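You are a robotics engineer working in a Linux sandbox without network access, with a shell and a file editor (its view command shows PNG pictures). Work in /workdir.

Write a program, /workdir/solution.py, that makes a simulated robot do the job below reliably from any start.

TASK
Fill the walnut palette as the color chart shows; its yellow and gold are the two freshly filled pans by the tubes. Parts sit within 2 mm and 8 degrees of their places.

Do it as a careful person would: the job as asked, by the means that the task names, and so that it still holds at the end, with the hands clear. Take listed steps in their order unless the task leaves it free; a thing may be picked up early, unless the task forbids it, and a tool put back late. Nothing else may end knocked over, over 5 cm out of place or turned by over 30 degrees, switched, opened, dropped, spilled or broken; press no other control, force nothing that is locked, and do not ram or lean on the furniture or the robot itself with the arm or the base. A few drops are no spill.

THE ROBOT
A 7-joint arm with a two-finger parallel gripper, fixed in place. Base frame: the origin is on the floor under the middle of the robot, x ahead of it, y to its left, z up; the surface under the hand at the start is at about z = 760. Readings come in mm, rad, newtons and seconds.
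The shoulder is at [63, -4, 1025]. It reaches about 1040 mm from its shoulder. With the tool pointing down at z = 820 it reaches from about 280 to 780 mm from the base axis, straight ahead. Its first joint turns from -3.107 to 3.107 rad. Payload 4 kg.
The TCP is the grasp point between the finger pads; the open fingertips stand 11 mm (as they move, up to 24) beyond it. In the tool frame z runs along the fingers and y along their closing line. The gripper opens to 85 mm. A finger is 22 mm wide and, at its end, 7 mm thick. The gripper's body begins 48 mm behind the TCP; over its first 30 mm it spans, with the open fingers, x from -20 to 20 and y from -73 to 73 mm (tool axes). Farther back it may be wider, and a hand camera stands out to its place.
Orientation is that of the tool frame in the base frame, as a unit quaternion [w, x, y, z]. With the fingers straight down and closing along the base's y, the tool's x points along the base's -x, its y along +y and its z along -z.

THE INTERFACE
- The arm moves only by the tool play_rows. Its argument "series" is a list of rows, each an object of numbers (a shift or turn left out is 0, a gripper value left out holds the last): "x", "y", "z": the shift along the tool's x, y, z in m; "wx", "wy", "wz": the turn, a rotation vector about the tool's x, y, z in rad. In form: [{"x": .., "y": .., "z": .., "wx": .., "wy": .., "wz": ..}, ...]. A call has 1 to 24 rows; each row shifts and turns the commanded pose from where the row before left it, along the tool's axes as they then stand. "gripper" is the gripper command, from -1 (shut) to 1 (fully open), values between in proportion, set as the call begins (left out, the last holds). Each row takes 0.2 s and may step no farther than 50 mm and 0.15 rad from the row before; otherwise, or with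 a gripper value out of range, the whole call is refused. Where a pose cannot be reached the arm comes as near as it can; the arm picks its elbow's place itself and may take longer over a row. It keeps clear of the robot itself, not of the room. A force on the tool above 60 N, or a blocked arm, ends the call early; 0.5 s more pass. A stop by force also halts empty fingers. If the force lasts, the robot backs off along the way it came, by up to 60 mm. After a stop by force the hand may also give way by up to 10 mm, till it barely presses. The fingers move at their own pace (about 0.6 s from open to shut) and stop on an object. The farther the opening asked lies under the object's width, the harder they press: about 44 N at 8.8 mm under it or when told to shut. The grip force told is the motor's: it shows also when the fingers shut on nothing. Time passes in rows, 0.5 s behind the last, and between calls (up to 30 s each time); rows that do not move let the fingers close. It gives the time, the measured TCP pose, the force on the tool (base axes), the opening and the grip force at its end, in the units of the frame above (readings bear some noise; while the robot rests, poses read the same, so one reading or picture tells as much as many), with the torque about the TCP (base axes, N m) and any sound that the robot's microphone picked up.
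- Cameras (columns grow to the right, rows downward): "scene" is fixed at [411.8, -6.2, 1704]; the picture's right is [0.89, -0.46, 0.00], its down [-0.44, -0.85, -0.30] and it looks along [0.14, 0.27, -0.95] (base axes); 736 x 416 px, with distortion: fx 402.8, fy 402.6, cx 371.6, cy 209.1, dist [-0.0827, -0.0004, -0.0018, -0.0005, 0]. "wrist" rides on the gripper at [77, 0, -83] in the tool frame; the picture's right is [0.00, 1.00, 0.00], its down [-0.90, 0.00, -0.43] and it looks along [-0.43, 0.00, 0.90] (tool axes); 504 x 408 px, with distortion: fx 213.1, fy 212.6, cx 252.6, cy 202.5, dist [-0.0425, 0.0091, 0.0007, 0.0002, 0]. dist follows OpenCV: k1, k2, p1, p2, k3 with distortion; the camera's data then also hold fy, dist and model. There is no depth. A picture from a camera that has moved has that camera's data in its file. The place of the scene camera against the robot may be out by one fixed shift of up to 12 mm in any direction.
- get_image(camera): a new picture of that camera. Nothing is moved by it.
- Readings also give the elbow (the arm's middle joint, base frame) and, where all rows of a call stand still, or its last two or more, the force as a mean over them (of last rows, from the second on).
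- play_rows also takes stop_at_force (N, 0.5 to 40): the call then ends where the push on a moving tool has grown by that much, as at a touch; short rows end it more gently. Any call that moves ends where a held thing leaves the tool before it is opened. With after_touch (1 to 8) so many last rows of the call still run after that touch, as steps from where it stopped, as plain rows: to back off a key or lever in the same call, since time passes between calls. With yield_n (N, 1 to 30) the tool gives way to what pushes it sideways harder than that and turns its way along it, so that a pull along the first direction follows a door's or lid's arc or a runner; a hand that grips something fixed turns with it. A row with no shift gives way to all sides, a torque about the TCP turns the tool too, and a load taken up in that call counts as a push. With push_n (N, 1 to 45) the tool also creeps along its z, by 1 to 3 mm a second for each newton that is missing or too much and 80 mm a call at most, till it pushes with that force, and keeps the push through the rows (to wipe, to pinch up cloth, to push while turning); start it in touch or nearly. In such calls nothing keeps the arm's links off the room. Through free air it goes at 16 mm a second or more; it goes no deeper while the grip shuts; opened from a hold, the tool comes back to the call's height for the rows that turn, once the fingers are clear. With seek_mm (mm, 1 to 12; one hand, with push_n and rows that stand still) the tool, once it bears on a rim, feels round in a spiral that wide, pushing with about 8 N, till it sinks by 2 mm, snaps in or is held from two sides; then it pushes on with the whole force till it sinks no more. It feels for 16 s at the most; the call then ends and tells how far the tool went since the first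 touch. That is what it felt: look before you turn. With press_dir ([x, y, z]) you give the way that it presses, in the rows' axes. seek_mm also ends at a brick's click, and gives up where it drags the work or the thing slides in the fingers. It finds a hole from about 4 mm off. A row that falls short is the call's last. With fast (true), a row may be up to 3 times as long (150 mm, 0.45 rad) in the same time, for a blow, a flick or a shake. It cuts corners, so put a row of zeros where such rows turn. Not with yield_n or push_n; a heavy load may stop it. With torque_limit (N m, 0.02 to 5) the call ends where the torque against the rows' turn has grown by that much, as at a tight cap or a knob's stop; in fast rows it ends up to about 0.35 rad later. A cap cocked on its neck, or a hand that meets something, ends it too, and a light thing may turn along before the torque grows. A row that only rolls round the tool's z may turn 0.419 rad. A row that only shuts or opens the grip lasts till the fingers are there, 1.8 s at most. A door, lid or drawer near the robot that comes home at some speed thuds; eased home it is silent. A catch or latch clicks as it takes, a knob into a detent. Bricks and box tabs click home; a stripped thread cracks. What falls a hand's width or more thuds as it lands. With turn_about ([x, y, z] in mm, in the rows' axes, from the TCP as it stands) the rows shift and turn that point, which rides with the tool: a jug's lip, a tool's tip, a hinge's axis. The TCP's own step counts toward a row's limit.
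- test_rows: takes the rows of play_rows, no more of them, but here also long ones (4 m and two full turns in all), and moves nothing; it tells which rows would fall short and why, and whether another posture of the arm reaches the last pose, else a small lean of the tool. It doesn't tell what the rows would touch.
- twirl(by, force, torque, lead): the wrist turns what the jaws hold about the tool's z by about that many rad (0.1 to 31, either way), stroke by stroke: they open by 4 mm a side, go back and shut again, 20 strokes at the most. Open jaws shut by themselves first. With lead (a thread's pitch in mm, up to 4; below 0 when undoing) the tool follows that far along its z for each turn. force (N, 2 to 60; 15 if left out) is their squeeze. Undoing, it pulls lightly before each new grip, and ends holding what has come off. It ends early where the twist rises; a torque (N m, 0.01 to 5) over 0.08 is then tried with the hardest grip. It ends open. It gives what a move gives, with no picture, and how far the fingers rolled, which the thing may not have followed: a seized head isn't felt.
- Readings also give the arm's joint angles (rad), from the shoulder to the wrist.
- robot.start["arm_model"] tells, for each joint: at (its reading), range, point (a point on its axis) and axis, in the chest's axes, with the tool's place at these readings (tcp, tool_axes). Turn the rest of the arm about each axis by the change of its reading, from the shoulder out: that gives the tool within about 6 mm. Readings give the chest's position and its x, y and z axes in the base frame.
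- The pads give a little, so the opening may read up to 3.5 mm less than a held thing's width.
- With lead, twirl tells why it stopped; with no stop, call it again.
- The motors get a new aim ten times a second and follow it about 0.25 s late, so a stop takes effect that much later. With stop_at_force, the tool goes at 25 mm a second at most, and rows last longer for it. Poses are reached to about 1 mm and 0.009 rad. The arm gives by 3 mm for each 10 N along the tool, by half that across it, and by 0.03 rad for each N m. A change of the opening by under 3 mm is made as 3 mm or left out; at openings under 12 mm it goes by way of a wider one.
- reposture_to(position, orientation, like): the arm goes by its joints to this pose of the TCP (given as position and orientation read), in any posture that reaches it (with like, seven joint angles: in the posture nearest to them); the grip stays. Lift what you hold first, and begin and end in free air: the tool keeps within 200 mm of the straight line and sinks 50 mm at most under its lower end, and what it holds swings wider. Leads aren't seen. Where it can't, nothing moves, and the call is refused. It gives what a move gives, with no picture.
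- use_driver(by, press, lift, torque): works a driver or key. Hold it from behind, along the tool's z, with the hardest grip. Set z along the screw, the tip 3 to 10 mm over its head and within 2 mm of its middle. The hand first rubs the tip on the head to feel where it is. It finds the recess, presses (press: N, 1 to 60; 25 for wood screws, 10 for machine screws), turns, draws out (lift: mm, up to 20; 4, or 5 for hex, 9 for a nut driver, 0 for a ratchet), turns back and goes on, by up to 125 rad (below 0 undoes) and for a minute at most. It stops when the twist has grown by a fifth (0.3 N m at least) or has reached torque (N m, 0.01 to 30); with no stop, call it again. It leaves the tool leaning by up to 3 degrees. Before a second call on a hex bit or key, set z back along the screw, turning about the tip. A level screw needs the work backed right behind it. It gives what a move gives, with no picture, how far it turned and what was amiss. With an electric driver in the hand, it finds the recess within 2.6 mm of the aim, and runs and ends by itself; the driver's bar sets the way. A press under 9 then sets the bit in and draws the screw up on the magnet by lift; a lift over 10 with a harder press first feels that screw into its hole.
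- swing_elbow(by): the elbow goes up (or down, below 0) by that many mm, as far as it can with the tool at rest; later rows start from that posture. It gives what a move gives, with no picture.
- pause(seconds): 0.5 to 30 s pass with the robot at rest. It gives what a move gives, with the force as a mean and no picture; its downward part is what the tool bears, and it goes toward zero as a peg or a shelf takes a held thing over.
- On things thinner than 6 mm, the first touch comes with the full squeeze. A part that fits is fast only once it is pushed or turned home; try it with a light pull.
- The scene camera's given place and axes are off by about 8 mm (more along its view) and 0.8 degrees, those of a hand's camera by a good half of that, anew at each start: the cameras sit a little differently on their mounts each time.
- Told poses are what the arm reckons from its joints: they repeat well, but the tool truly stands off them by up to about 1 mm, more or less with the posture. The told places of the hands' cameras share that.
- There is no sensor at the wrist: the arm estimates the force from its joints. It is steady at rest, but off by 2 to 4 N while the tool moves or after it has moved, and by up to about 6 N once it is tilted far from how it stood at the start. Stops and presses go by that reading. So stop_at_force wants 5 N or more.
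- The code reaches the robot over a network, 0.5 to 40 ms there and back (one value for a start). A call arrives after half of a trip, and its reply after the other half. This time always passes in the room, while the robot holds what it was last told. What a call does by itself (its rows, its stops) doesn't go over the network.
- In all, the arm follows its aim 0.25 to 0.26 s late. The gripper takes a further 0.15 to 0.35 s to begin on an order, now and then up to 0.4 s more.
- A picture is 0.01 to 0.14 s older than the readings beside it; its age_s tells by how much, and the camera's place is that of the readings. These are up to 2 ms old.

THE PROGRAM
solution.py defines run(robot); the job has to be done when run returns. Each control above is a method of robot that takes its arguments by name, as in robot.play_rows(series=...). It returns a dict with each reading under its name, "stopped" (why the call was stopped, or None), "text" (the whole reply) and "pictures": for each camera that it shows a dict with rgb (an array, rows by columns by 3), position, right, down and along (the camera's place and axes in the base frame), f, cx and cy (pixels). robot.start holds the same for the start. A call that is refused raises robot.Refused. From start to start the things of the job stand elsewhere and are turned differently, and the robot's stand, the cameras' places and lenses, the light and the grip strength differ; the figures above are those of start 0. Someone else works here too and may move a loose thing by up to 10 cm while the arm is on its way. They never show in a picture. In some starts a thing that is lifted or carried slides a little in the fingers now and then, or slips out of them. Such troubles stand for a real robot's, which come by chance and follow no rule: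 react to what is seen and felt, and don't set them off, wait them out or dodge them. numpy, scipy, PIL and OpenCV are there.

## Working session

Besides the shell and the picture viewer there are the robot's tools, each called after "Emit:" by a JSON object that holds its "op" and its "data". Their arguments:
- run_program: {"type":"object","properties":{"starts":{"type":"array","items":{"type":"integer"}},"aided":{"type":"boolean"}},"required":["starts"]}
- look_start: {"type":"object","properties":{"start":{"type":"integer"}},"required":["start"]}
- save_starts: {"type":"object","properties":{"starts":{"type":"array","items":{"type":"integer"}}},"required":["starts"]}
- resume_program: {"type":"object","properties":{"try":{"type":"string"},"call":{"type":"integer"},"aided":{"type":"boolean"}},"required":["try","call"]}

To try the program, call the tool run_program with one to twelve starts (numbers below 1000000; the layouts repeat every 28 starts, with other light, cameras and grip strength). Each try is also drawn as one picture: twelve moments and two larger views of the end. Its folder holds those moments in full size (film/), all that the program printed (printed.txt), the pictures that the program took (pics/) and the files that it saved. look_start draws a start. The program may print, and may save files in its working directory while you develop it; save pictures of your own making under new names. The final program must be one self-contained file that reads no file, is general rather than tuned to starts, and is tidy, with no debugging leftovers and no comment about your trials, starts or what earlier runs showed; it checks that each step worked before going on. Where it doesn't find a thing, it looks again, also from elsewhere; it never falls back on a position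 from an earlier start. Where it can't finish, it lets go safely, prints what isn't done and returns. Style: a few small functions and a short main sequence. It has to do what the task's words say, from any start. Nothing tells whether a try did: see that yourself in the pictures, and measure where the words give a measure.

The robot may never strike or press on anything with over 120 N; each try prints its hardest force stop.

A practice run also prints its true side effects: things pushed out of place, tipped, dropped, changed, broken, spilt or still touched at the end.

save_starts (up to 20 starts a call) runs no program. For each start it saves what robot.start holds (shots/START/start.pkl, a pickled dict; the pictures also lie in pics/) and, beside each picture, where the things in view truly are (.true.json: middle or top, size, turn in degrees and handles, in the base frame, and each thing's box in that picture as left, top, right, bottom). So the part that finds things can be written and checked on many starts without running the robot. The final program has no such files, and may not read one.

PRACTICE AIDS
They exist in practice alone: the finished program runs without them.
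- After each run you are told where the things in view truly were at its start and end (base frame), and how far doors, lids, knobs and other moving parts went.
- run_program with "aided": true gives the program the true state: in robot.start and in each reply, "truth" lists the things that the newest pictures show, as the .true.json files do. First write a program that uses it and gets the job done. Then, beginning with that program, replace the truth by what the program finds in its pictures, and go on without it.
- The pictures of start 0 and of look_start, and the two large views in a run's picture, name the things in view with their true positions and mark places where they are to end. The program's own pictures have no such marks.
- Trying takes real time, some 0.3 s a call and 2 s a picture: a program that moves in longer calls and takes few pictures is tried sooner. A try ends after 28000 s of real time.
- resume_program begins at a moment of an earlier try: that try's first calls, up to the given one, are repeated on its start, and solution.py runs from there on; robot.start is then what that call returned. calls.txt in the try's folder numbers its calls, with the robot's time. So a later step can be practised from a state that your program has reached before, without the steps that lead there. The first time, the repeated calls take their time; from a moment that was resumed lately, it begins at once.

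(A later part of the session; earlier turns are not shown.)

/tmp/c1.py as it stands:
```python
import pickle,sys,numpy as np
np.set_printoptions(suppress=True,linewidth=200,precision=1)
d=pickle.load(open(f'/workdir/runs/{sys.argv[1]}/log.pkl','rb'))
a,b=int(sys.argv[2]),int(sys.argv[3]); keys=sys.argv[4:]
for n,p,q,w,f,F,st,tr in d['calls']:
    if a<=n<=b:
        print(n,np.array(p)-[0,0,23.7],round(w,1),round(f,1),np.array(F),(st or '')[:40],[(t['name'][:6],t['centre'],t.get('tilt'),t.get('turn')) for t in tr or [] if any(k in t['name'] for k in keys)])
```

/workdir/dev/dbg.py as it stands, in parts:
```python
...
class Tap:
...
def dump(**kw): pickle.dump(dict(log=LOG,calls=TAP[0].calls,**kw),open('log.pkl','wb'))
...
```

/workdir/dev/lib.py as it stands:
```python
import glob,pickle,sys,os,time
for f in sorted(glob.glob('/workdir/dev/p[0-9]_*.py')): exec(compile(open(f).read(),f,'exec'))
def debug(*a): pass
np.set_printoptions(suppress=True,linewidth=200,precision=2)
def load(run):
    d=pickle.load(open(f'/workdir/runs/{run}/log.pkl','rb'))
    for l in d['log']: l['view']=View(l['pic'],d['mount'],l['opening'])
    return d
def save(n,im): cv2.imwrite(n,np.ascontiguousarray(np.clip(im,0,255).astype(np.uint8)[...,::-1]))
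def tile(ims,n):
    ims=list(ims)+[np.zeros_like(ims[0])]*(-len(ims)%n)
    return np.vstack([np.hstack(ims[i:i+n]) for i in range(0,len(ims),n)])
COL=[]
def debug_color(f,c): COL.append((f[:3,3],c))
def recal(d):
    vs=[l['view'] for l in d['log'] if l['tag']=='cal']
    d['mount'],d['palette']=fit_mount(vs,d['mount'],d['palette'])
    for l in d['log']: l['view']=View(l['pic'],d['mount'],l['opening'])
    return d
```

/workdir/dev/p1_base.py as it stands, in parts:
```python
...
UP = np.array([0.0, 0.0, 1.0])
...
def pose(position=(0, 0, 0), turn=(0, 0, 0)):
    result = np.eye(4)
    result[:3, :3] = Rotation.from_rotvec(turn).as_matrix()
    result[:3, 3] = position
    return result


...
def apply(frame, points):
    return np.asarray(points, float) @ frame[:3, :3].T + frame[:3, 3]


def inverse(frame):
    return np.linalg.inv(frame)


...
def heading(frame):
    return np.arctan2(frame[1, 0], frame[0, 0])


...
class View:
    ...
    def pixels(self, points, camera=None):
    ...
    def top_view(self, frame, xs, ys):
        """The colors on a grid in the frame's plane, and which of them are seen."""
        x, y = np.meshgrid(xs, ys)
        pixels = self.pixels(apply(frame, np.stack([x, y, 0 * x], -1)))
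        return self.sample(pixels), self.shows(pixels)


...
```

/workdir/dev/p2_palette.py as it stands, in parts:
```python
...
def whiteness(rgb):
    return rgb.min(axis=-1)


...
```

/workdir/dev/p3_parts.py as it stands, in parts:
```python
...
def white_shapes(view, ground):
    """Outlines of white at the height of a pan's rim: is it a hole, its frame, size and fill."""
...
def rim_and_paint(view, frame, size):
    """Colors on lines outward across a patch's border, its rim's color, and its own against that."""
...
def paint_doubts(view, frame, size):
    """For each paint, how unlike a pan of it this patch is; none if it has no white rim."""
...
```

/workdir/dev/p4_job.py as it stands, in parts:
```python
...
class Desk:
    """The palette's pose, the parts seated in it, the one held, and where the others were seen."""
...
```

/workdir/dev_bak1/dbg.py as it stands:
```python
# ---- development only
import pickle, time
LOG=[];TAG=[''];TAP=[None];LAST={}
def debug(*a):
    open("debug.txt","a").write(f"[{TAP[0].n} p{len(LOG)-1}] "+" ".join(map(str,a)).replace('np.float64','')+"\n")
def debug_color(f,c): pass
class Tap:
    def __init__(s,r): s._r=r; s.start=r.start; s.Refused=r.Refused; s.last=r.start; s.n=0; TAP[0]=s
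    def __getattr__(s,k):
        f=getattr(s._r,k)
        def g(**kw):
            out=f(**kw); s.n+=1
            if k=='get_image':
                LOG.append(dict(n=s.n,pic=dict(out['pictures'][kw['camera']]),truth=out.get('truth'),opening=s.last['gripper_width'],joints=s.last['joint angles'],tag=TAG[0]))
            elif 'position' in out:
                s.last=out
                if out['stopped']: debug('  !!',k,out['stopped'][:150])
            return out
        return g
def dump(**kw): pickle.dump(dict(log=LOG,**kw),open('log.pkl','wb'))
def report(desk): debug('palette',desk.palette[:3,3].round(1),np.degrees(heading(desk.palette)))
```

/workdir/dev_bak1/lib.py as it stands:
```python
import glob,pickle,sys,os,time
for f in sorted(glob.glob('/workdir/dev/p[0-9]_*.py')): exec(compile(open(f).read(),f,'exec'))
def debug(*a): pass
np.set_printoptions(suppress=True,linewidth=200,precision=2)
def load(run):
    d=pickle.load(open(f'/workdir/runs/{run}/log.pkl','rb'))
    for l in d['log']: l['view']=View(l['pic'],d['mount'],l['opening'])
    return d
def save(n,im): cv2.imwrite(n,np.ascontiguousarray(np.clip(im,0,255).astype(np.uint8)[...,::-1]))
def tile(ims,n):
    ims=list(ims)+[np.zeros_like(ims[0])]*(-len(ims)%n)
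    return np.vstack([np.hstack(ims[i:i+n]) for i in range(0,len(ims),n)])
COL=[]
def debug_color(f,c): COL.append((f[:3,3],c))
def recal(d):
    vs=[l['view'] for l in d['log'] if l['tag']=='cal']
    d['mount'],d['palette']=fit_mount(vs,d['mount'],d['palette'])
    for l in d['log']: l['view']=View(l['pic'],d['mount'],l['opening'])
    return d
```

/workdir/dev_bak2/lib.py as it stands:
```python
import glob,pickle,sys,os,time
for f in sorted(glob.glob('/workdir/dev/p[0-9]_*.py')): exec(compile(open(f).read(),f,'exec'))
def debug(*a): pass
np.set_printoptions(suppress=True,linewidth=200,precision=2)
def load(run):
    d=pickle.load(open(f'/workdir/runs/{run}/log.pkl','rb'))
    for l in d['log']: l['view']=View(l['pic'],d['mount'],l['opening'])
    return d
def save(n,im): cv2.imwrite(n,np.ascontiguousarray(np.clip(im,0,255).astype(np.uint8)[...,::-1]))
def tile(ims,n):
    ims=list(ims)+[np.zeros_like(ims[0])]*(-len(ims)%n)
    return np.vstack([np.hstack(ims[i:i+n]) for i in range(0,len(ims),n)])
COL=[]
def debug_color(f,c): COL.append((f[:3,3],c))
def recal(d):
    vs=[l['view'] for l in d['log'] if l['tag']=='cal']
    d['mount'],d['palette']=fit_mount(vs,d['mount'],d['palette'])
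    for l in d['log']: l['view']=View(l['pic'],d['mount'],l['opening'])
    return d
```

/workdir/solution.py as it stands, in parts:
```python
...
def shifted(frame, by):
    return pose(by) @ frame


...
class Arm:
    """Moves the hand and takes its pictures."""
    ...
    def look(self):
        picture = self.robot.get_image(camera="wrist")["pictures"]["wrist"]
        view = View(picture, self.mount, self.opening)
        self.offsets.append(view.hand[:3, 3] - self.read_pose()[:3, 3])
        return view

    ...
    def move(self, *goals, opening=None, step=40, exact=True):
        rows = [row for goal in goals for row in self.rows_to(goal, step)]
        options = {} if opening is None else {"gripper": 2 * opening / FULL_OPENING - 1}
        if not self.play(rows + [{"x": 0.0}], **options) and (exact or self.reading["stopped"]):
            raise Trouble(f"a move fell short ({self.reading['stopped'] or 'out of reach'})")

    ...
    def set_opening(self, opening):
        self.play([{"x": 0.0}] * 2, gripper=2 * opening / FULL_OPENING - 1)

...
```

View /tmp/a.png

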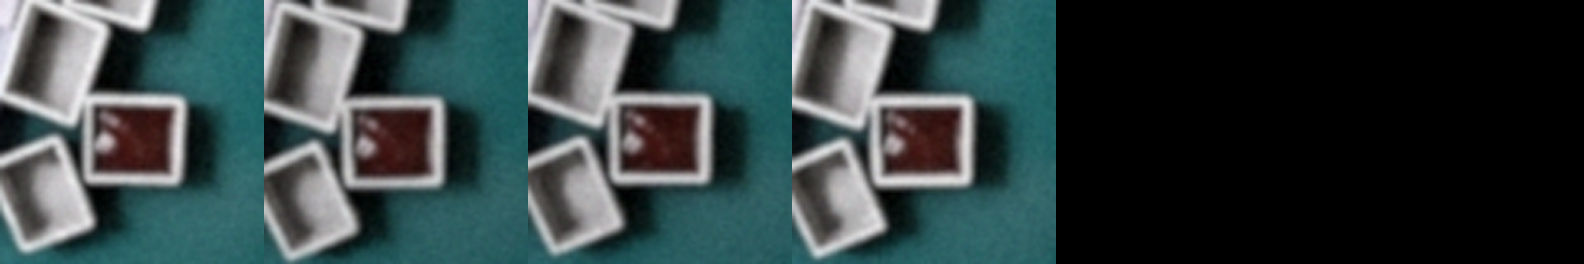

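```bash
cd /workdir; python3 - <<'E'
import glob,pickle,numpy as np
seen={}
for f in sorted(glob.glob('/workdir/runs/0*/log.pkl')):
    run=f.split('/')[-2]; s=int(run.split('start')[1])
    if s in seen or int(run[:3]) in (11,12,13,15,16,18,19,20,21,22): continue
    d=pickle.load(open(f,'rb'))
    if not isinstance(d,dict): continue
    T={}
    for l in d['log'][:16]:
        for t in l.get('truth') or []: T.setdefault(t['name'],t)
    if T: seen[s]=[(k.split()[0],t['tilt']) for k,t in T.items() if t.get('tilt',0)>=30]
print({s:v for s,v in sorted(seen.items()) if v}, len(seen))
E
cat > /tmp/e10.py <<'E'
exec(open('/workdir/dev/lib.py').read())
for run,p,idx in (('024_start44',(288,-334,775),(8,9,36,37,47,48,90,91,112,113)),):
    d=load(run); desk=Desk(None,d['palette'])
    for i in idx:
        v=d['log'][i]['view']; px=v.pixels(np.array(p,float)); x,y=px.astype(int)
        print(run,i,px,apply(inverse(d['palette']),v.camera[:3,3]))
        n=0
        for h,fr,s,f in white_shapes(v,desk.ground):
            if np.linalg.norm(fr[:2,3]-p[:2])<10 and h and n<2 and s[0]>5 and f>.6:
                n+=1; dd=paint_doubts(v,fr,s); colors, rim, paint = rim_and_paint(v, fr, s)
                color = np.median(paint[whiteness(paint) <= np.median(whiteness(paint))], axis=0)
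                print('  ',s.round(1),round(f,2),color,rim,[(k,round(float(dd[k]),1)) for k in sorted(dd,key=dd.get)[:2]])
E
cd /tmp; python3 e10.py
```

```text
{3: [('slate', 35)], 7: [('violet', 42)], 10: [('scarlet', 32)], 15: [('violet', 35)], 16: [('cobalt', 44)], 22: [('olive', 39)], 23: [('olive', 34)], 25: [('violet', 33)], 27: [('orange', 39)], 31: [('slate', 35)], 35: [('violet', 42)], 38: [('scarlet', 32)], 43: [('violet', 35)], 44: [('cobalt', 44)]} 48
024_start44 8 [211.97 188.11] [217.18 -83.8  156.35]
   [ 5.5 13.2] 0.77 [0.77 0.77 0.75] [117.34 112.12 103.38] [('slate', 6.6), ('empty', 7.5)]
   [ 9.3 17.8] 0.73 [0.64 0.84 1.12] [160.68 163.   177.7 ] [('cobalt', 5.2), ('mint', 7.4)]
024_start44 9 [221.97 292.02] [216.84  35.61 156.54]
   [12.2 14.5] 0.75 [0.98 0.97 0.94] [194.39 167.75 132.74] []
024_start44 36 [152.31 148.09] [260.4  -83.83 190.74]
   [ 9.3 16.2] 0.8 [0.71 0.85 1.  ] [193.24 209.74 240.55] [('mint', 6.6), ('cobalt', 6.7)]
   [ 9.7 17.6] 0.76 [0.73 0.84 1.  ] [188.4  206.29 238.22] [('cobalt', 6.7), ('mint', 7.0)]
024_start44 37 [143.21 247.72] [259.67  35.36 191.84]
024_start44 47 [214.96 196.56] [239.22 -82.54 170.64]
   [ 9.4 17.7] 0.73 [0.76 0.87 1.1 ] [155.82 166.62 181.67] [('cobalt', 6.4), ('mint', 7.6)]
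   [ 8.5 17. ] 0.75 [0.73 0.86 1.1 ] [160.69 171.01 187.74] [('cobalt', 6.3), ('mint', 7.7)]
024_start44 48 [254.61 287.21] [237.58  37.66 171.04]
024_start44 90 [348.35 150.21] [ 252.87 -128.71  135.54]
   [11.2 18.7] 0.75 [0.49 0.67 0.94] [199.61 207.59 219.7 ] [('cobalt', 3.8), ('mint', 7.0)]
   [11.  18.5] 0.74 [0.49 0.66 0.93] [200.65 208.66 222.94] [('cobalt', 3.9), ('mint', 7.0)]
024_start44 91 [335.11 221.64] [ 285.5  -170.96  131.74]
   [11.  11.4] 0.66 [0.36 0.68 1.02] [171.17 182.79 215.41] [('cobalt', 4.4), ('mint', 8.7)]
   [10.1 10.8] 0.63 [0.36 0.69 0.97] [167.83 178.42 225.53] [('cobalt', 4.9), ('mint', 8.0)]
024_start44 112 [329.31  80.  ] [ 144.78 -120.86  136.65]
   [ 9.8 17.4] 0.93 [0.26 0.56 0.95] [187.79 195.44 214.79] [('cobalt', 2.4), ('prussian', 8.3)]
   [ 9.6 17.3] 0.93 [0.26 0.56 0.95] [184.92 193.21 215.08] [('cobalt', 2.5), ('prussian', 8.5)]
024_start44 113 [321.27 164.01] [182.   -88.2  130.95]
   [ 7.7 17.4] 0.84 [0.45 0.7  1.08] [175.05 179.88 198.87] [('cobalt', 3.9), ('mint', 8.9)]
   [ 7.4 17.1] 0.83 [0.43 0.68 1.05] [177.61 183.32 202.45] [('cobalt', 3.9), ('mint', 8.9)]
```

```bash
cd /tmp; python3 - <<'E'
exec(open('/workdir/dev/lib.py').read())
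d=load('024_start40'); pal=d['palette']
ims=[]
for i in (104,105,134,135,167,168):
    v=d['log'][i]['view']
    g=np.arange(-70,70,.3)
    im,seen=v.top_view(pose((615,440,770),heading(pal)*UP),g,-g[70:-70])
    im=im*seen[...,None]; im=np.ascontiguousarray(im); cv2.putText(im,str(i),(2,14),0,.5,(255,255,0)); ims.append(im)
save('/tmp/a.png',tile(ims,3))
E
python3 c1.py 024_start40 463 476 aryl | cut -c1-200;  python3 c1.py 024_start40 534 541 quin | cut -c1-200
```

```text
463 [564.6 416.3 766.7] 19.1 40.3 [ 1.2 -0.4 -0.5]  [('arylid', [564.0, 417.0, 765.0], 0, None)]
464 [564.  416.5 804.6] 19.1 40.8 [0.1 0.  0. ]  [('arylid', [563.0, 417.0, 803.0], 0, None)]
465 [511.1 371.7 805.6] 19.1 40.9 [1.5 0.3 1.2]  [('arylid', [510.0, 372.0, 804.0], 0, None)]
467 [512.  370.  794.8] 19.1 40.9 [0.4 1.1 0.1]  [('arylid', [511.0, 371.0, 793.0], 0, None)]
468 [511.3 370.8 791.4] 19.1 41.1 [0.3 0.  1.2]  [('arylid', [510.0, 372.0, 790.0], 0, None)]
469 [511.9 370.3 784.9] 19.1 40.6 [-1.4  0.8  0.7]  [('arylid', [511.0, 371.0, 783.0], 0, None)]
470 [511.9 370.3 785. ] 22.4 0.0 [-1.2  0.9  0.8]  [('arylid', [516.0, 373.0, 789.0], 86, None)]
471 [511.9 370.3 785. ] 26.4 0.0 [-1.2  1.   0.8]  [('arylid', [516.0, 373.0, 789.0], 86, None)]
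472 [511.3 369.6 803.9] 26.4 0.0 [1.  1.3 0.1]  [('arylid', [516.0, 373.0, 789.0], 86, None)]
473 [511.3 369.7 802.6] 85.1 0.1 [ 1.2  0.  -0.2]  [('arylid', [516.0, 373.0, 789.0], 86, None)]
475 [511.3 369.7 802.7] 85.1 0.0 [ 1.1 -0.1 -0.1]  [('arylid', [516.0, 373.0, 789.0], 86, None)]
476 [511.3 369.7 802.7] 85.1 0.0 [ 1.1  0.1 -0.3]  [('arylid', [516.0, 373.0, 789.0], 86, None)]
535 [624.6 423.5 803.5] 23.1 0.1 [ 0.4 -0.3  1.8]  [('quinac', [628.0, 430.0, 765.0], 0, None)]
536 [624.5 423.6 779.9] 23.1 0.0 [1.4 0.6 0.5]  [('quinac', [628.0, 430.0, 765.0], 0, None)]
537 [624.2 424.6 774.6] 23.1 0.1 [1.4 1.4 1.1]  [('quinac', [628.0, 430.0, 765.0], 0, None)]
538 [624.5 423.6 767.2] 23.1 0.0 [1.9 0.  1. ]  [('quinac', [628.0, 430.0, 765.0], 0, None)]
539 [624.4 423.6 767.1] 15.8 36.7 [ 1.7 -0.1  1. ]  [('quinac', [628.0, 430.0, 765.0], 0, None)]
540 [624.  423.3 804.6] 15.8 36.1 [0.1 0.6 0.9]  [('quinac', [628.0, 430.0, 803.0], 0, None)]
541 [363.3 343.7 810.5] 15.8 36.4 [ 1.5  1.4 -0.2]  [('quinac', [368.0, 349.0, 809.0], 0, None)]
```

View /tmp/a.png

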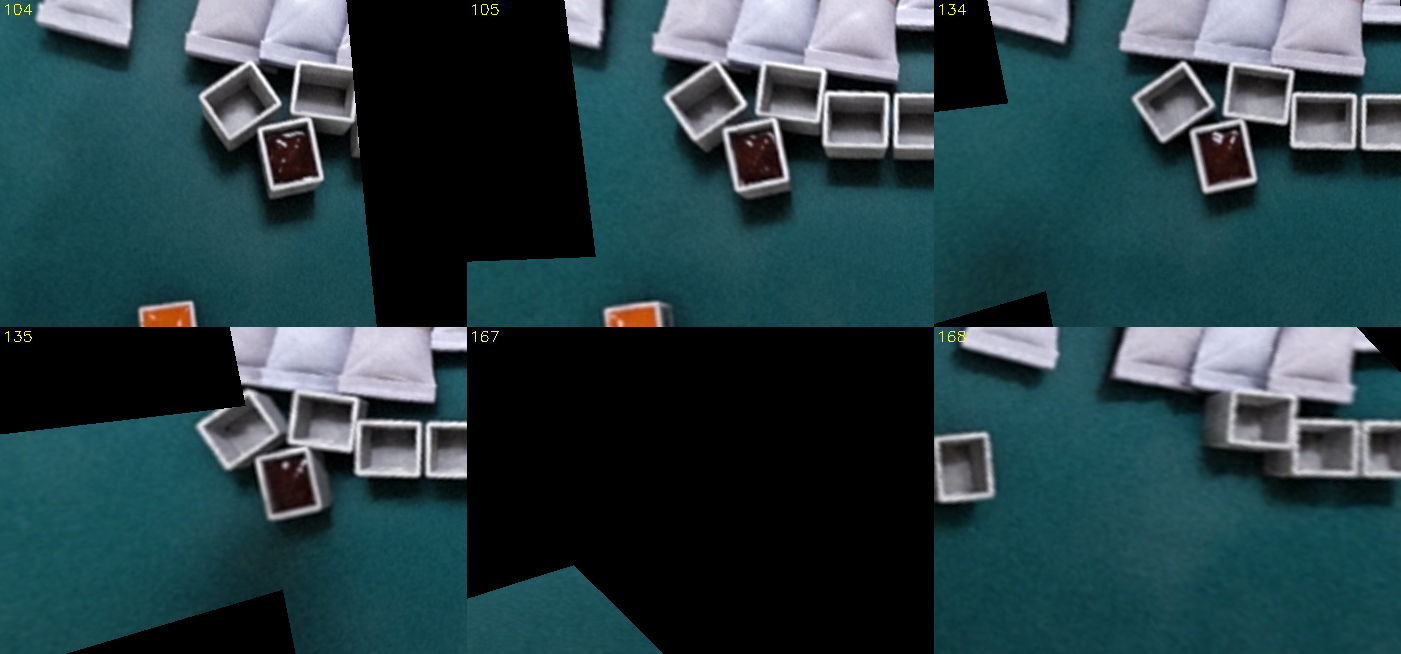

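```bash
cd /workdir/dev; cat > t_rep.py <<'E'
def run(robot):
    robot = Tap(robot)
    arm = Arm(robot)
    arm.mount = np.array(MOUNT)
    arm.look()
    arm.set_opening(6)
    arm.look()
    arm.move(shifted(arm.hand, 38 * UP), step=12)
    arm.look()
    dump(mount=arm.mount, palette=np.eye(4))
E
python3 - <<'E'
import pickle
d=pickle.load(open('/workdir/runs/024_start40/log.pkl','rb'))
open('/tmp/m.py','w').write('MOUNT=%r\n'%d['mount'].tolist())
E
cat p[0-9]_*.py dbg.py /tmp/m.py t_rep.py > ../solution.py; sed -n '536,542p' ../runs/024_start40/calls.txt | cut -c1-200
```

```text
536 730.9 s play_rows
537 732.0 s play_rows
538 733.7 s play_rows
539 735.2 s play_rows
540 736.7 s play_rows
541 740.3 s play_rows
542 740.3 s get_image
```

Emit:
{"op": "resume_program", "data": {"try": "024_start40", "call": 538, "aided": true}}

```text
start 40: the program ran to its end; ended at 737 s after 5 calls; force stops 0; side effects: pan gold is still touched; picture: runs/025_start40/film.png
truly, at the start (base frame, mm): arylide yellow deep half pan middle [564.0, 417.0, 765.0], turned -128.0 degrees; quinacridone gold half pan middle [628.0, 430.0, 765.0], turned 57.0 degrees; scarlet half pan middle [691.0, 183.0, 771.0], turned 46.0 degrees; rose half pan middle [388.0, 395.0, 771.0], turned 42.0 degrees; violet half pan middle [755.0, 119.0, 771.0], turned 43.0 degrees; cobalt half pan middle [584.0, 35.0, 770.0], turned -174.0 degrees; olive half pan middle [402.0, 496.0, 771.0], turned 3.0 degrees; slate half pan middle [349.0, 303.0, 771.0], turned -21.0 degrees; lemon whole pan middle [736.0, 65.0, 771.0], turned -74.0 degrees; orange whole pan middle [433.0, 441.0, 771.0], turned 42.0 degrees; crimson whole pan middle [646.0, 137.0, 771.0], turned 48.0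 degrees; prussian whole pan middle [322.0, 429.0, 771.0], turned -6.0 degrees; turquoise whole pan middle [631.0, 59.0, 771.0], turned 37.0 degrees; emerald whole pan middle [341.0, 349.0, 771.0], turned 51.0 degrees; chestnut whole pan middle [465.0, 409.0, 771.0], turned 36.0 degrees; black whole pan middle [678.0, 106.0, 771.0], turned 54.0 degrees
truly, at the end (base frame, mm): arylide yellow deep half pan middle [516.0, 373.0, 789.0], turned -58.0 degrees; quinacridone gold half pan middle [628.0, 429.0, 803.0], turned 57.0 degrees; scarlet half pan middle [542.0, 340.0, 782.0], turned 45.0 degrees; rose half pan middle [558.0, 325.0, 782.0], turned -135.0 degrees; violet half pan middle [573.0, 309.0, 782.0], turned 45.0 degrees; cobalt half pan middle [589.0, 294.0, 782.0], turned -136.0 degrees; olive half pan middle [605.0, 278.0, 782.0], turned 45.0 degrees; slate half pan middle [620.0, 262.0, 782.0], turned 45.0 degrees; lemon whole pan middle [483.0, 343.0, 782.0], turned -135.0 degrees; orange whole pan middle [498.0, 328.0, 782.0], turned -135.0 degrees; crimson whole pan middle [514.0, 312.0, 782.0], turned 45.0 degrees; prussian whole pan middle [529.0, 297.0, 782.0], turned -136.0 degrees; turquoise whole pan middle [544.0, 281.0, 782.0], turned 45.0 degrees; emerald whole pan middle [561.0, 265.0, 782.0], turned -135.0 degrees; chestnut whole pan middle [575.0, 250.0, 782.0], turned 45.0 degrees; black whole pan middle [591.0, 234.0, 782.0], turned -136.0 degrees
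```

```bash
cd /tmp; python3 - <<'E'
exec(open('/workdir/dev/lib.py').read())
d=load('025_start40')
save('/tmp/a.png',tile([cv2.resize(l['view'].rgb[110:330,140:370],None,fx=2.4,fy=2.4,interpolation=cv2.INTER_CUBIC) for l in d['log']],3))
E
```

```text
(no output)
```

View /tmp/a.png

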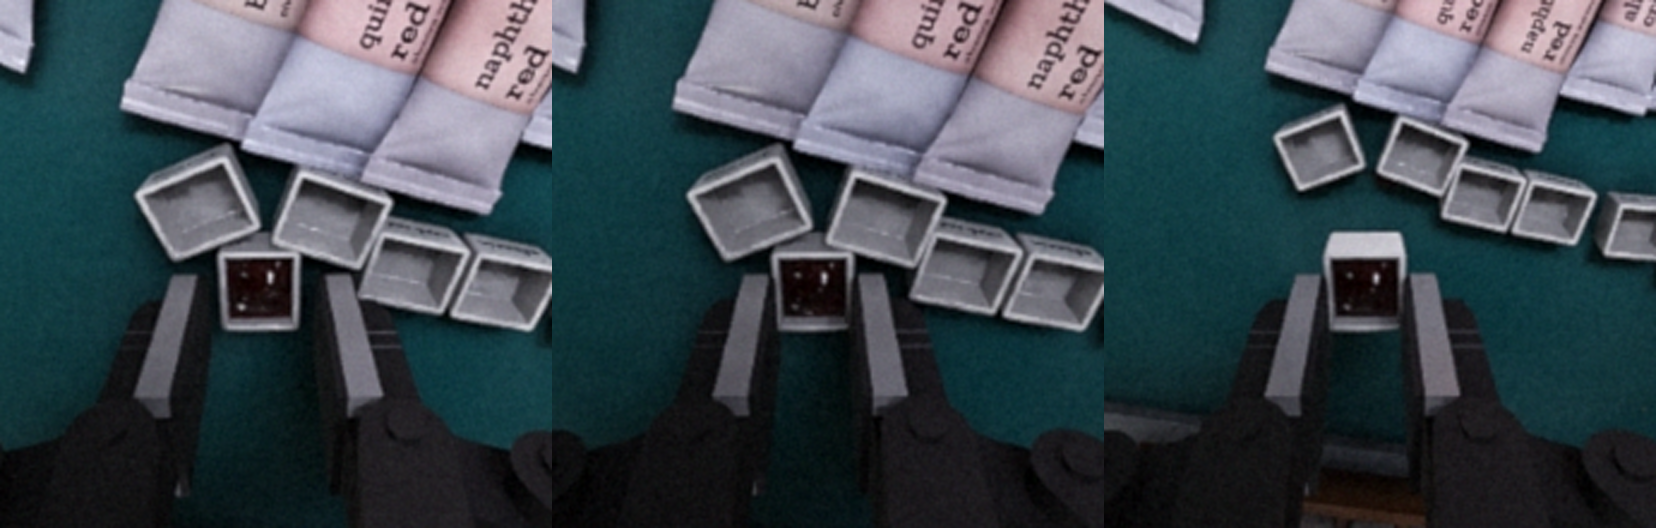

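```bash
cd /tmp; python3 - <<'E'
exec(open('/workdir/dev/lib.py').read())
d=load('024_start40'); pal=d['palette']
ims=[]
for i in range(135,170):
    v=d['log'][i]['view']
    g=np.arange(-70,70,.6)
    im,seen=v.top_view(pose((615,450,770),heading(pal)*UP),g,-g[35:-35])
    if seen.mean()>.5:
        im=im*seen[...,None]; im=np.ascontiguousarray(im); cv2.putText(im,f"{i} c{d['log'][i]['n']}",(2,14),0,.5,(255,255,0)); ims.append(im)
save('/tmp/a.png',tile(ims,6))
E
```

```text
(no output)
```

View /tmp/a.png

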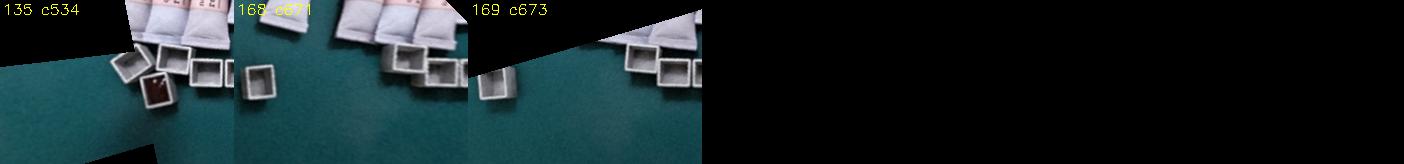

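```bash
cd /workdir; cat > solution.py <<'E'
def run(robot):
    robot.get_image(camera="scene")
E
```

```text
(no output)
```

Emit:
{"op": "resume_program", "data": {"try": "024_start40", "call": 541}}

```text
start 40: the program ran to its end; ended at 740 s after 1 calls; force stops 0; side effects: pan burnt was pushed out of place; pan gold is still touched; picture: runs/026_start40/film.png
truly, at the start (base frame, mm): arylide yellow deep half pan middle [564.0, 417.0, 765.0], turned -128.0 degrees; quinacridone gold half pan middle [628.0, 430.0, 765.0], turned 57.0 degrees; scarlet half pan middle [691.0, 183.0, 771.0], turned 46.0 degrees; rose half pan middle [388.0, 395.0, 771.0], turned 42.0 degrees; violet half pan middle [755.0, 119.0, 771.0], turned 43.0 degrees; cobalt half pan middle [584.0, 35.0, 770.0], turned -174.0 degrees; olive half pan middle [402.0, 496.0, 771.0], turned 3.0 degrees; slate half pan middle [349.0, 303.0, 771.0], turned -21.0 degrees; lemon whole pan middle [736.0, 65.0, 771.0], turned -74.0 degrees; orange whole pan middle [433.0, 441.0, 771.0], turned 42.0 degrees; crimson whole pan middle [646.0, 137.0, 771.0], turned 48.0 degrees; prussian whole pan middle [322.0, 429.0, 771.0], turned -6.0 degrees; turquoise whole pan middle [631.0, 59.0, 771.0], turned 37.0 degrees; emerald whole pan middle [341.0, 349.0, 771.0], turned 51.0 degrees; chestnut whole pan middle [465.0, 409.0, 771.0], turned 36.0 degrees; black whole pan middle [678.0, 106.0, 771.0], turned 54.0 degrees
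truly, at the end (base frame, mm): arylide yellow deep half pan middle [510.0, 377.0, 789.0], turned -28.0 degrees; quinacridone gold half pan middle [368.0, 349.0, 809.0], turned 45.0 degrees; scarlet half pan middle [542.0, 340.0, 782.0], turned 45.0 degrees; rose half pan middle [558.0, 325.0, 782.0], turned -135.0 degrees; violet half pan middle [573.0, 309.0, 782.0], turned 45.0 degrees; cobalt half pan middle [589.0, 294.0, 782.0], turned -136.0 degrees; olive half pan middle [605.0, 278.0, 782.0], turned 45.0 degrees; slate half pan middle [620.0, 262.0, 782.0], turned 45.0 degrees; lemon whole pan middle [483.0, 343.0, 782.0], turned -135.0 degrees; orange whole pan middle [498.0, 328.0, 782.0], turned -135.0 degrees; crimson whole pan middle [514.0, 312.0, 782.0], turned 45.0 degrees; prussian whole pan middle [529.0, 297.0, 782.0], turned -136.0 degrees; turquoise whole pan middle [544.0, 281.0, 782.0], turned 45.0 degrees; emerald whole pan middle [561.0, 265.0, 782.0], turned -135.0 degrees; chestnut whole pan middle [575.0, 250.0, 782.0], turned 45.0 degrees; black whole pan middle [591.0, 234.0, 782.0], turned -136.0 degrees
```

Emit:
{"op": "resume_program", "data": {"try": "024_start40", "call": 539}}

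```text
start 40: the program ran to its end; ended at 735 s after 1 calls; force stops 0; side effects: pan gold is still touched; picture: runs/027_start40/film.png
truly, at the start (base frame, mm): arylide yellow deep half pan middle [564.0, 417.0, 765.0], turned -128.0 degrees; quinacridone gold half pan middle [628.0, 430.0, 765.0], turned 57.0 degrees; scarlet half pan middle [691.0, 183.0, 771.0], turned 46.0 degrees; rose half pan middle [388.0, 395.0, 771.0], turned 42.0 degrees; violet half pan middle [755.0, 119.0, 771.0], turned 43.0 degrees; cobalt half pan middle [584.0, 35.0, 770.0], turned -174.0 degrees; olive half pan middle [402.0, 496.0, 771.0], turned 3.0 degrees; slate half pan middle [349.0, 303.0, 771.0], turned -21.0 degrees; lemon whole pan middle [736.0, 65.0, 771.0], turned -74.0 degrees; orange whole pan middle [433.0, 441.0, 771.0], turned 42.0 degrees; crimson whole pan middle [646.0, 137.0, 771.0], turned 48.0 degrees; prussian whole pan middle [322.0, 429.0, 771.0], turned -6.0 degrees; turquoise whole pan middle [631.0, 59.0, 771.0], turned 37.0 degrees; emerald whole pan middle [341.0, 349.0, 771.0], turned 51.0 degrees; chestnut whole pan middle [465.0, 409.0, 771.0], turned 36.0 degrees; black whole pan middle [678.0, 106.0, 771.0], turned 54.0 degrees
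truly, at the end (base frame, mm): arylide yellow deep half pan middle [516.0, 373.0, 789.0], turned -58.0 degrees; quinacridone gold half pan middle [628.0, 430.0, 765.0], turned 57.0 degrees; scarlet half pan middle [542.0, 340.0, 782.0], turned 45.0 degrees; rose half pan middle [558.0, 325.0, 782.0], turned -135.0 degrees; violet half pan middle [573.0, 309.0, 782.0], turned 45.0 degrees; cobalt half pan middle [589.0, 294.0, 782.0], turned -136.0 degrees; olive half pan middle [605.0, 278.0, 782.0], turned 45.0 degrees; slate half pan middle [620.0, 262.0, 782.0], turned 45.0 degrees; lemon whole pan middle [483.0, 343.0, 782.0], turned -135.0 degrees; orange whole pan middle [498.0, 328.0, 782.0], turned -135.0 degrees; crimson whole pan middle [514.0, 312.0, 782.0], turned 45.0 degrees; prussian whole pan middle [529.0, 297.0, 782.0], turned -136.0 degrees; turquoise whole pan middle [544.0, 281.0, 782.0], turned 45.0 degrees; emerald whole pan middle [561.0, 265.0, 782.0], turned -135.0 degrees; chestnut whole pan middle [575.0, 250.0, 782.0], turned 45.0 degrees; black whole pan middle [591.0, 234.0, 782.0], turned -136.0 degrees
```

Emit:
{"op": "resume_program", "data": {"try": "024_start40", "call": 540}}

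```text
start 40: the program ran to its end; ended at 737 s after 1 calls; force stops 0; side effects: pan burnt was pushed out of place; pan gold is still touched; picture: runs/028_start40/film.png
truly, at the start (base frame, mm): arylide yellow deep half pan middle [564.0, 417.0, 765.0], turned -128.0 degrees; quinacridone gold half pan middle [628.0, 430.0, 765.0], turned 57.0 degrees; scarlet half pan middle [691.0, 183.0, 771.0], turned 46.0 degrees; rose half pan middle [388.0, 395.0, 771.0], turned 42.0 degrees; violet half pan middle [755.0, 119.0, 771.0], turned 43.0 degrees; cobalt half pan middle [584.0, 35.0, 770.0], turned -174.0 degrees; olive half pan middle [402.0, 496.0, 771.0], turned 3.0 degrees; slate half pan middle [349.0, 303.0, 771.0], turned -21.0 degrees; lemon whole pan middle [736.0, 65.0, 771.0], turned -74.0 degrees; orange whole pan middle [433.0, 441.0, 771.0], turned 42.0 degrees; crimson whole pan middle [646.0, 137.0, 771.0], turned 48.0 degrees; prussian whole pan middle [322.0, 429.0, 771.0], turned -6.0 degrees; turquoise whole pan middle [631.0, 59.0, 771.0], turned 37.0 degrees; emerald whole pan middle [341.0, 349.0, 771.0], turned 51.0 degrees; chestnut whole pan middle [465.0, 409.0, 771.0], turned 36.0 degrees; black whole pan middle [678.0, 106.0, 771.0], turned 54.0 degrees
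truly, at the end (base frame, mm): arylide yellow deep half pan middle [516.0, 373.0, 789.0], turned -58.0 degrees; quinacridone gold half pan middle [628.0, 430.0, 803.0], turned 56.0 degrees; scarlet half pan middle [542.0, 340.0, 782.0], turned 45.0 degrees; rose half pan middle [558.0, 325.0, 782.0], turned -135.0 degrees; violet half pan middle [573.0, 309.0, 782.0], turned 45.0 degrees; cobalt half pan middle [589.0, 294.0, 782.0], turned -136.0 degrees; olive half pan middle [605.0, 278.0, 782.0], turned 45.0 degrees; slate half pan middle [620.0, 262.0, 782.0], turned 45.0 degrees; lemon whole pan middle [483.0, 343.0, 782.0], turned -135.0 degrees; orange whole pan middle [498.0, 328.0, 782.0], turned -135.0 degrees; crimson whole pan middle [514.0, 312.0, 782.0], turned 45.0 degrees; prussian whole pan middle [529.0, 297.0, 782.0], turned -136.0 degrees; turquoise whole pan middle [544.0, 281.0, 782.0], turned 45.0 degrees; emerald whole pan middle [561.0, 265.0, 782.0], turned -135.0 degrees; chestnut whole pan middle [575.0, 250.0, 782.0], turned 45.0 degrees; black whole pan middle [591.0, 234.0, 782.0], turned -136.0 degrees
```

```bash
cd /workdir/dev; ls; for f in t_wet*.py; do echo "## $f"; cat $f; done | head -150; tail -n 12 ../runs/022_start35/debug.txt | cut -c1-200
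```

```text
ba0.pkl
ba0.py
build.sh
cam.py
dbg.py
e1.py
e2.py
e3.py
lib.py
mv.py
p1_base.py
p2_palette.py
p3_parts.py
p4_job.py
p5_main.py
t_brush.py
t_job.py
t_rep.py
t_res.py
t_survey.py
t_top.py
t_wet.py
t_wet2.py
t_wet3.py
## t_wet.py
import random
def true_of(name):
    for t in TAP[0].last.get('truth') or []:
        if tkey(t['name'])==name: return t
def upright(desk,name):
    failed=[]
    for k in range(8):
        try:
            view,shape,frame=locate(desk,name)
            if shape==name and abs(frame[2,3]-desk.mat-10)<2: return frame
            grip=choose_grip(desk,view,shape,frame,failed); failed.append(grip.hand)
            pick(desk,name,grip); failed.pop(); set_down(desk,tip=grip.square and shape!=name)
        except Lost: return None
        except Trouble as t: debug('TROUBLE',t); recover(desk)
def run(robot):
    robot=Tap(robot);arm=Arm(robot);desk=None; R=[]
    rnd=random.Random(int(abs(robot.start['position'][0]*1000))+int(robot.start['pictures']['wrist']['f']*1000))
    try:
        arm.take_posture()
        desk=Desk(arm,calibrate(arm,find_palette(arm,782.,{})))
        desk.survey()
        name='yellow'
        while robot.n<750:
            frame=upright(desk,name)
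            if frame is None:
                if name=='gold': break
                name='gold'; continue
            t0=true_of(name); frame=slid(frame,(0,0,np.pi*(abs(wrap(heading(frame)-azimuth(frame[:3,3])))>np.pi/2)))
            hand=gripping_hand(name,frame,0,0)
            arm.move(desk.carried(hand),opening=26); arm.move(shifted(hand,10*UP),step=10)
            off=np.zeros(3); dyaw=0
            while robot.n<750:
                h=shifted(hand,off)@pose(turn=-dyaw*UP)
                arm.move(h,step=5)
                arm.set_opening(9)
                if not holding(arm,19): arm.set_opening(26); break
                h=arm.hand
                dz=rnd.choice([-3,-1.4,-1.4,0,0.5,1]); lat=rnd.choice([0,0,0.8]); tl=rnd.choice([0,0,0,1.5,-1.5,3]); ax=rnd.choice([0,1]); op=rnd.choice([19.3,22.4,22.4])
                turn=np.eye(3)[ax]*np.radians(tl); lift=abs(np.sin(np.radians(tl)))*(9.5,8)[ax]
                g=shifted(h@pose(turn=turn),(dz+lift)*UP)
                arm.move(shifted(h@pose(turn=turn),4*UP),shifted(g,(1.5-min(dz,0))*UP),step=3,exact=False)
                arm.move(g,g@pose((0,lat,0)),step=1.5,exact=False)
                a=true_of(name); F=arm.reading['wrist_force']; hz=arm.hand[2,3]-h[2,3]-lift
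                arm.set_opening(op); b=true_of(name)
                arm.set_opening(26); c=true_of(name)
                R.append(dict(dz=dz,lat=lat,tl=tl,ax=ax,op=op,a=a,b=b,c=c,F=F,hz=hz,gf=0))
                debug('CYCLE',dz,lat,tl,ax,op,round(hz,1),np.round(F),np.subtract(c['centre'],a['centre']),c['yaw']-a['yaw'],a['tilt'],b['tilt'],c['tilt'])
                off=np.subtract(c['centre'],t0['centre'])*(1,1,0); dyaw=wrap(np.radians(c['yaw']-t0['yaw']),np.pi)
                if c['tilt']>5 or np.linalg.norm(off)>25 or abs(dyaw)>0.5: break
                if np.linalg.norm(np.subtract(c['centre'],a['centre'])[:2])>2.5 or abs(c['yaw']-a['yaw'])>8:
                    arm.move(shifted(arm.hand,12*UP),step=10); arm.move(shifted(hand,off+10*UP)@pose(turn=-dyaw*UP))
            arm.move(desk.carried(arm.hand),step=10)
            c=true_of(name); desk.note(name,pose(np.add(c['centre'],(0,0,5))))
    finally:
        dump(mount=arm.mount,palette=desk and desk.palette,R=R)
## t_wet2.py
import random
def true_of(name):
    for t in TAP[0].last.get('truth') or []:
        if tkey(t['name'])==name: return t
def run(robot):
    robot=Tap(robot);arm=Arm(robot);desk=None; R=[]
    rnd=random.Random(int(abs(robot.start['position'][0]*1000))+int(robot.start['pictures']['wrist']['f']*1000))
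    try:
        arm.take_posture()
        desk=Desk(arm,calibrate(arm,find_palette(arm,782.,{})))
        desk.survey()
        name='gold'
        while robot.n<800:
            fill(desk,name)
            if name not in desk.filled:
                if name=='yellow': break
                name='yellow'; continue
            seat=desk.palette@PARTS[name].seat
            hand=seat@pose((0,0,-3.8))@FINGERS_DOWN
            arm.move(desk.carried(hand),opening=26); arm.move(shifted(hand,8*UP),step=10)
            while robot.n<800:
                arm.move(hand,step=5)
                arm.set_opening(9)
                if not holding(arm,19): arm.set_opening(26); break
                h=arm.hand
                dz=rnd.choice([-3,-1.4,0,0.6,1.2]); lat=rnd.choice([(0,0),(0,0),(1.2,0),(-1.2,0),(0,1.2),(0,-1.2)]); tl=rnd.choice([0,0,0,1.5,-1.5]); ax=rnd.choice([0,1]); op=rnd.choice([19.3,22.4,22.4,26])
                turn=np.eye(3)[ax]*np.radians(tl); lift=abs(np.sin(np.radians(tl)))*(9.5,8)[ax]
                g=shifted(h@pose(turn=turn),(dz+lift)*UP)@pose((*lat,0))
                arm.move(shifted(h@pose(turn=turn),3*UP),shifted(g,(1.5-min(dz,0))*UP),g,step=2,exact=False)
                a=true_of(name); F=arm.reading['wrist_force']; hz=arm.hand[2,3]-h[2,3]-lift; h1=arm.hand
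                arm.set_opening(op); b=true_of(name)
                if op<26: arm.set_opening(26)
                c=true_of(name); spring=(inverse(h1)@arm.hand)[:3,3]
                R.append(dict(dz=dz,lat=lat,tl=tl,ax=ax,op=op,a=a,b=b,c=c,F=F,hz=hz,spring=spring))
                debug('CYCLE',dz,lat,tl,ax,op,round(hz,1),np.round(F),spring.round(1),np.subtract(c['centre'],a['centre']),c['yaw']-a['yaw'],a['tilt'],b['tilt'],c['tilt'])
                if c['tilt']>5 or np.linalg.norm(np.subtract(c['centre'],seat[:3,3]-5*UP))>3: break
            arm.move(desk.carried(arm.hand),step=10)
            c=true_of(name); del desk.filled[name]; desk.note(name,pose(np.add(c['centre'],(0,0,5))))
    finally:
        dump(mount=arm.mount,palette=desk and desk.palette,R=R)
## t_wet3.py
import random
def true_of(name):
    for t in TAP[0].last.get('truth') or []:
        if tkey(t['name'])==name: return t
def run(robot):
    robot=Tap(robot);arm=Arm(robot);desk=None; R=[]
    rnd=random.Random(int(abs(robot.start['position'][0]*1000))+int(robot.start['pictures']['wrist']['f']*1000))
    try:
        arm.take_posture()
        desk=Desk(arm,calibrate(arm,find_palette(arm,782.,{})))
        desk.survey()
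        name='gold'
        for n in 'scarlet rose violet cobalt olive slate'.split(): fill(desk,n)
        while robot.n<900:
            fill(desk,'yellow') if 'yellow' not in desk.filled else 0
            fill(desk,name)
            if name not in desk.filled:
                break
            seat=desk.palette@PARTS[name].seat
            hand=seat@pose((0,0,-3.8))@FINGERS_DOWN
            arm.move(desk.carried(hand),opening=26); arm.move(shifted(hand,8*UP),step=10)
            while robot.n<900:
                arm.move(hand,step=5,exact=False)
                arm.set_opening(9)
                if not holding(arm,19): arm.set_opening(26); break
                h=arm.hand
                dz=rnd.choice([-1.6,-1.6,0,0.7]); lat=rnd.choice([(0,0),(0,0.8),(0,-0.8)]); tl=rnd.choice([0,0,0.7,-0.7]); ax=rnd.choice([0,1]); op=rnd.choice([19.3,22.4,22.4,26])
                turn=np.eye(3)[ax]*np.radians(tl); lift=abs(np.sin(np.radians(tl)))*(9.5,8)[ax]
                g=shifted(h@pose(turn=turn),(dz+lift)*UP)@pose((*lat,0))
                arm.move(shifted(h@pose(turn=turn),2*UP),g,step=2,exact=False)
                a=true_of(name); F=arm.reading['wrist_force']; hz=arm.hand[2,3]-h[2,3]-lift; h1=arm.hand
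                arm.set_opening(op); b=true_of(name)
                if op<26: arm.set_opening(26)
                y=true_of('yellow'); c=true_of(name); spring=(inverse(h1)@arm.hand)[:3,3]
                R.append(dict(dz=dz,lat=lat,tl=tl,ax=ax,op=op,a=a,b=b,c=c,F=F,hz=hz,spring=spring,y=y))
                debug('CYCLE',dz,lat,tl,ax,op,round(hz,1),np.round(F),spring.round(1),np.subtract(c['centre'],a['centre']),c['yaw']-a['yaw'],a['tilt'],b['tilt'],y['tilt'],c['tilt'])
                if y['tilt']>5: del desk.filled['yellow']; desk.note('yellow',pose(np.add(y['centre'],(0,0,5)))); break
                if c['tilt']>5 or np.linalg.norm(np.subtract(c['centre'],seat[:3,3]-5*UP))>3: break
            arm.move(desk.carried(arm.hand),step=10,exact=False)
            c=true_of(name); del desk.filled[name]; desk.note(name,pose(np.add(c['centre'],(0,0,5))))
    finally:
        dump(mount=arm.mount,palette=desk and desk.palette,R=R)
[865 p99] measure gold [408.8  14.3 776.3] 2.6 1.0 48
[865 p99] grip gold 3.1 [ 0.   0.  -4.3] True 0 0
[870 p99] held [-0.4  0.1 -4.5] 19.2
[873 p100] follow [ 435.2 -199.2] -89.96 0.84
[873 p100] drift gold -1.82 0.67 6 true [[1.4, 0.3, 1.8, 3]]
[876 p100] insert gold [-0.2  0.2 -0.2] -0.4 [ 2. -1.  2.]
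[881 p101] follow [ 434.9 -199.1] -89.91 0.81
[881 p101] seated gold [0.6 0.5 0.9] 1.0 24
[888 p101] CYCLE 0.7 (0, -0.8) 0.7 0 22.4 0.1 [-1.  0.  1.] [-0.1 -0.1 -0. ] [ 0. -1. -1.] 0.0 1 0 0 0
[893 p101] CYCLE 0.7 (0, 0) 0 0 22.4 -0.0 [ 1.  0. -1.] [ 0.   0.1 -0. ] [ 0.  1. -2.] 0.0 4 0 0 0
[898 p101] CYCLE 0 (0, 0.8) 0 1 19.3 -0.4 [-0.  1.  1.] [ 0.   0.3 -0.3] [ 0.  1. -1.] 0.0 0 0 0 0
[903 p101] CYCLE -1.6 (0, 0) 0 1 19.3 -0.5 [ 1. -1.  1.] [ 0.5 -0.4  0.3] [ 0.  0. -1.] 0.0 0 0 0 0
```

```bash
cd /tmp; python3 - <<'E'
import pickle,glob,numpy as np,collections
for pat in ('018','019','022'):
    R=[]
    for f in sorted(glob.glob(f'/workdir/runs/{pat}_*/log.pkl')):
        d=pickle.load(open(f,'rb')); R+=d.get('R',[])
    R=[r for r in R if r['a'] and r['c']]
    for r in R: r['fl']=r['c']['tilt']>20 or np.linalg.norm(np.subtract(r['c']['centre'],r['a']['centre']))>6
    print(pat,len(R),sum(r['fl'] for r in R))
    for k,fn in (('op',lambda r:r['op']),('dz',lambda r:r['dz']),('lat',lambda r:r['lat']),('tilt',lambda r:min(r['a']['tilt'],3))):
        c=collections.defaultdict(lambda:[0,0])
        for r in R: c[fn(r)][0]+=r['fl']; c[fn(r)][1]+=1
        print('  ',k,{a:f'{b[0]}/{b[1]}' for a,b in sorted(c.items())})
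    for r in R:
        if r['fl'] and r['a']['tilt']<2: print('     ',r['dz'],r['lat'],r['tl'],r['op'],round(r['hz'],1),r['a']['tilt'],r['b']['tilt'],r['c']['tilt'],np.subtract(r['c']['centre'],r['a']['centre']))
E
```

```text
018 672 2
   op {19.3: '1/217', 22.4: '1/455'}
   dz {-3: '1/139', -1.4: '1/239', 0: '0/113', 0.5: '0/78', 1: '0/103'}
   lat {0: '2/436', 0.8: '0/236'}
   tilt {0: '0/223', 1: '0/196', 2: '0/112', 3: '2/141'}
019 828 0
   op {19.3: '0/195', 22.4: '0/434', 26: '0/199'}
   dz {-3: '0/174', -1.4: '0/183', 0: '0/153', 0.6: '0/162', 1.2: '0/156'}
   lat {(-1.2, 0): '0/145', (0, -1.2): '0/127', (0, 0): '0/284', (0, 1.2): '0/139', (1.2, 0): '0/133'}
   tilt {0: '0/201', 1: '0/232', 2: '0/115', 3: '0/280'}
022 864 0
   op {19.3: '0/219', 22.4: '0/423', 26: '0/222'}
   dz {-1.6: '0/455', 0: '0/200', 0.7: '0/209'}
   lat {(0, -0.8): '0/294', (0, 0): '0/287', (0, 0.8): '0/283'}
   tilt {0: '0/276', 1: '0/315', 2: '0/65', 3: '0/208'}
```

```bash
cd /workdir; cat > solution.py <<'E'
def show(r):
    print([(t['centre'], t['tilt'], t['yaw']) for t in r.get('truth') or [] if 'aryl' in t['name']], r['gripper_width'], r['gripper_force'], r['wrist_force'], r['position'])
def run(robot):
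    show(robot.start)
    import pickle
    pickle.dump(robot.get_image(camera='wrist')['pictures']['wrist'], open('p.pkl','wb'))
    show(robot.play_rows(series=[{"x": 0.0}] * 4))
    show(robot.play_rows(series=[{"x": 0.0}] * 2, gripper=2 * 22.3 / 85 - 1))
    show(robot.play_rows(series=[{"x": 0.0}] * 2, gripper=2 * 26.1 / 85 - 1))
E
```

```text
(no output)
```

Emit:
{"op": "resume_program", "data": {"try": "024_start40", "call": 469, "aided": true}}

```text
start 40: the program ran to its end; ended at 655 s after 4 calls; force stops 0; side effects: none; picture: runs/029_start40/film.png
truly, at the start (base frame, mm): arylide yellow deep half pan middle [564.0, 417.0, 765.0], turned -128.0 degrees; quinacridone gold half pan middle [628.0, 430.0, 765.0], turned 57.0 degrees; scarlet half pan middle [691.0, 183.0, 771.0], turned 46.0 degrees; rose half pan middle [388.0, 395.0, 771.0], turned 42.0 degrees; violet half pan middle [755.0, 119.0, 771.0], turned 43.0 degrees; cobalt half pan middle [584.0, 35.0, 770.0], turned -174.0 degrees; olive half pan middle [402.0, 496.0, 771.0], turned 3.0 degrees; slate half pan middle [349.0, 303.0, 771.0], turned -21.0 degrees; lemon whole pan middle [736.0, 65.0, 771.0], turned -74.0 degrees; orange whole pan middle [433.0, 441.0, 771.0], turned 42.0 degrees; crimson whole pan middle [646.0, 137.0, 771.0], turned 48.0 degrees; prussian whole pan middle [322.0, 429.0, 771.0], turned -6.0 degrees; turquoise whole pan middle [631.0, 59.0, 771.0], turned 37.0 degrees; emerald whole pan middle [341.0, 349.0, 771.0], turned 51.0 degrees; chestnut whole pan middle [465.0, 409.0, 771.0], turned 36.0 degrees; black whole pan middle [678.0, 106.0, 771.0], turned 54.0 degrees
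truly, at the end (base frame, mm): arylide yellow deep half pan middle [511.0, 371.0, 782.0], turned -136.0 degrees; quinacridone gold half pan middle [628.0, 430.0, 765.0], turned 57.0 degrees; scarlet half pan middle [542.0, 340.0, 782.0], turned 45.0 degrees; rose half pan middle [558.0, 325.0, 782.0], turned -135.0 degrees; violet half pan middle [573.0, 309.0, 782.0], turned 45.0 degrees; cobalt half pan middle [589.0, 294.0, 782.0], turned -136.0 degrees; olive half pan middle [605.0, 278.0, 782.0], turned 45.0 degrees; slate half pan middle [620.0, 262.0, 782.0], turned 45.0 degrees; lemon whole pan middle [483.0, 343.0, 782.0], turned -135.0 degrees; orange whole pan middle [498.0, 328.0, 782.0], turned -135.0 degrees; crimson whole pan middle [514.0, 312.0, 782.0], turned 45.0 degrees; prussian whole pan middle [529.0, 297.0, 782.0], turned -136.0 degrees; turquoise whole pan middle [544.0, 281.0, 782.0], turned 45.0 degrees; emerald whole pan middle [561.0, 265.0, 782.0], turned -135.0 degrees; chestnut whole pan middle [575.0, 250.0, 782.0], turned 45.0 degrees; black whole pan middle [591.0, 234.0, 782.0], turned -136.0 degrees
[([511.0, 371.0, 783.0], 0, -136.0)] 19.1 41.2 [-1.4, 0.8, 0.7] [511.8, 370.3, 808.6]
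[([511.0, 371.0, 784.0], 0, -136.0)] 19.1 40.4 [-1.3, 1.0, 0.7] [511.9, 370.3, 808.9]
[([511.0, 371.0, 782.0], 0, -136.0)] 22.4 0.0 [-1.1, 0.9, 0.8] [511.8, 370.3, 808.9]
[([511.0, 371.0, 782.0], 0, -136.0)] 26.4 0.1 [-1.4, 1.2, 0.8] [511.8, 370.3, 808.9]
```

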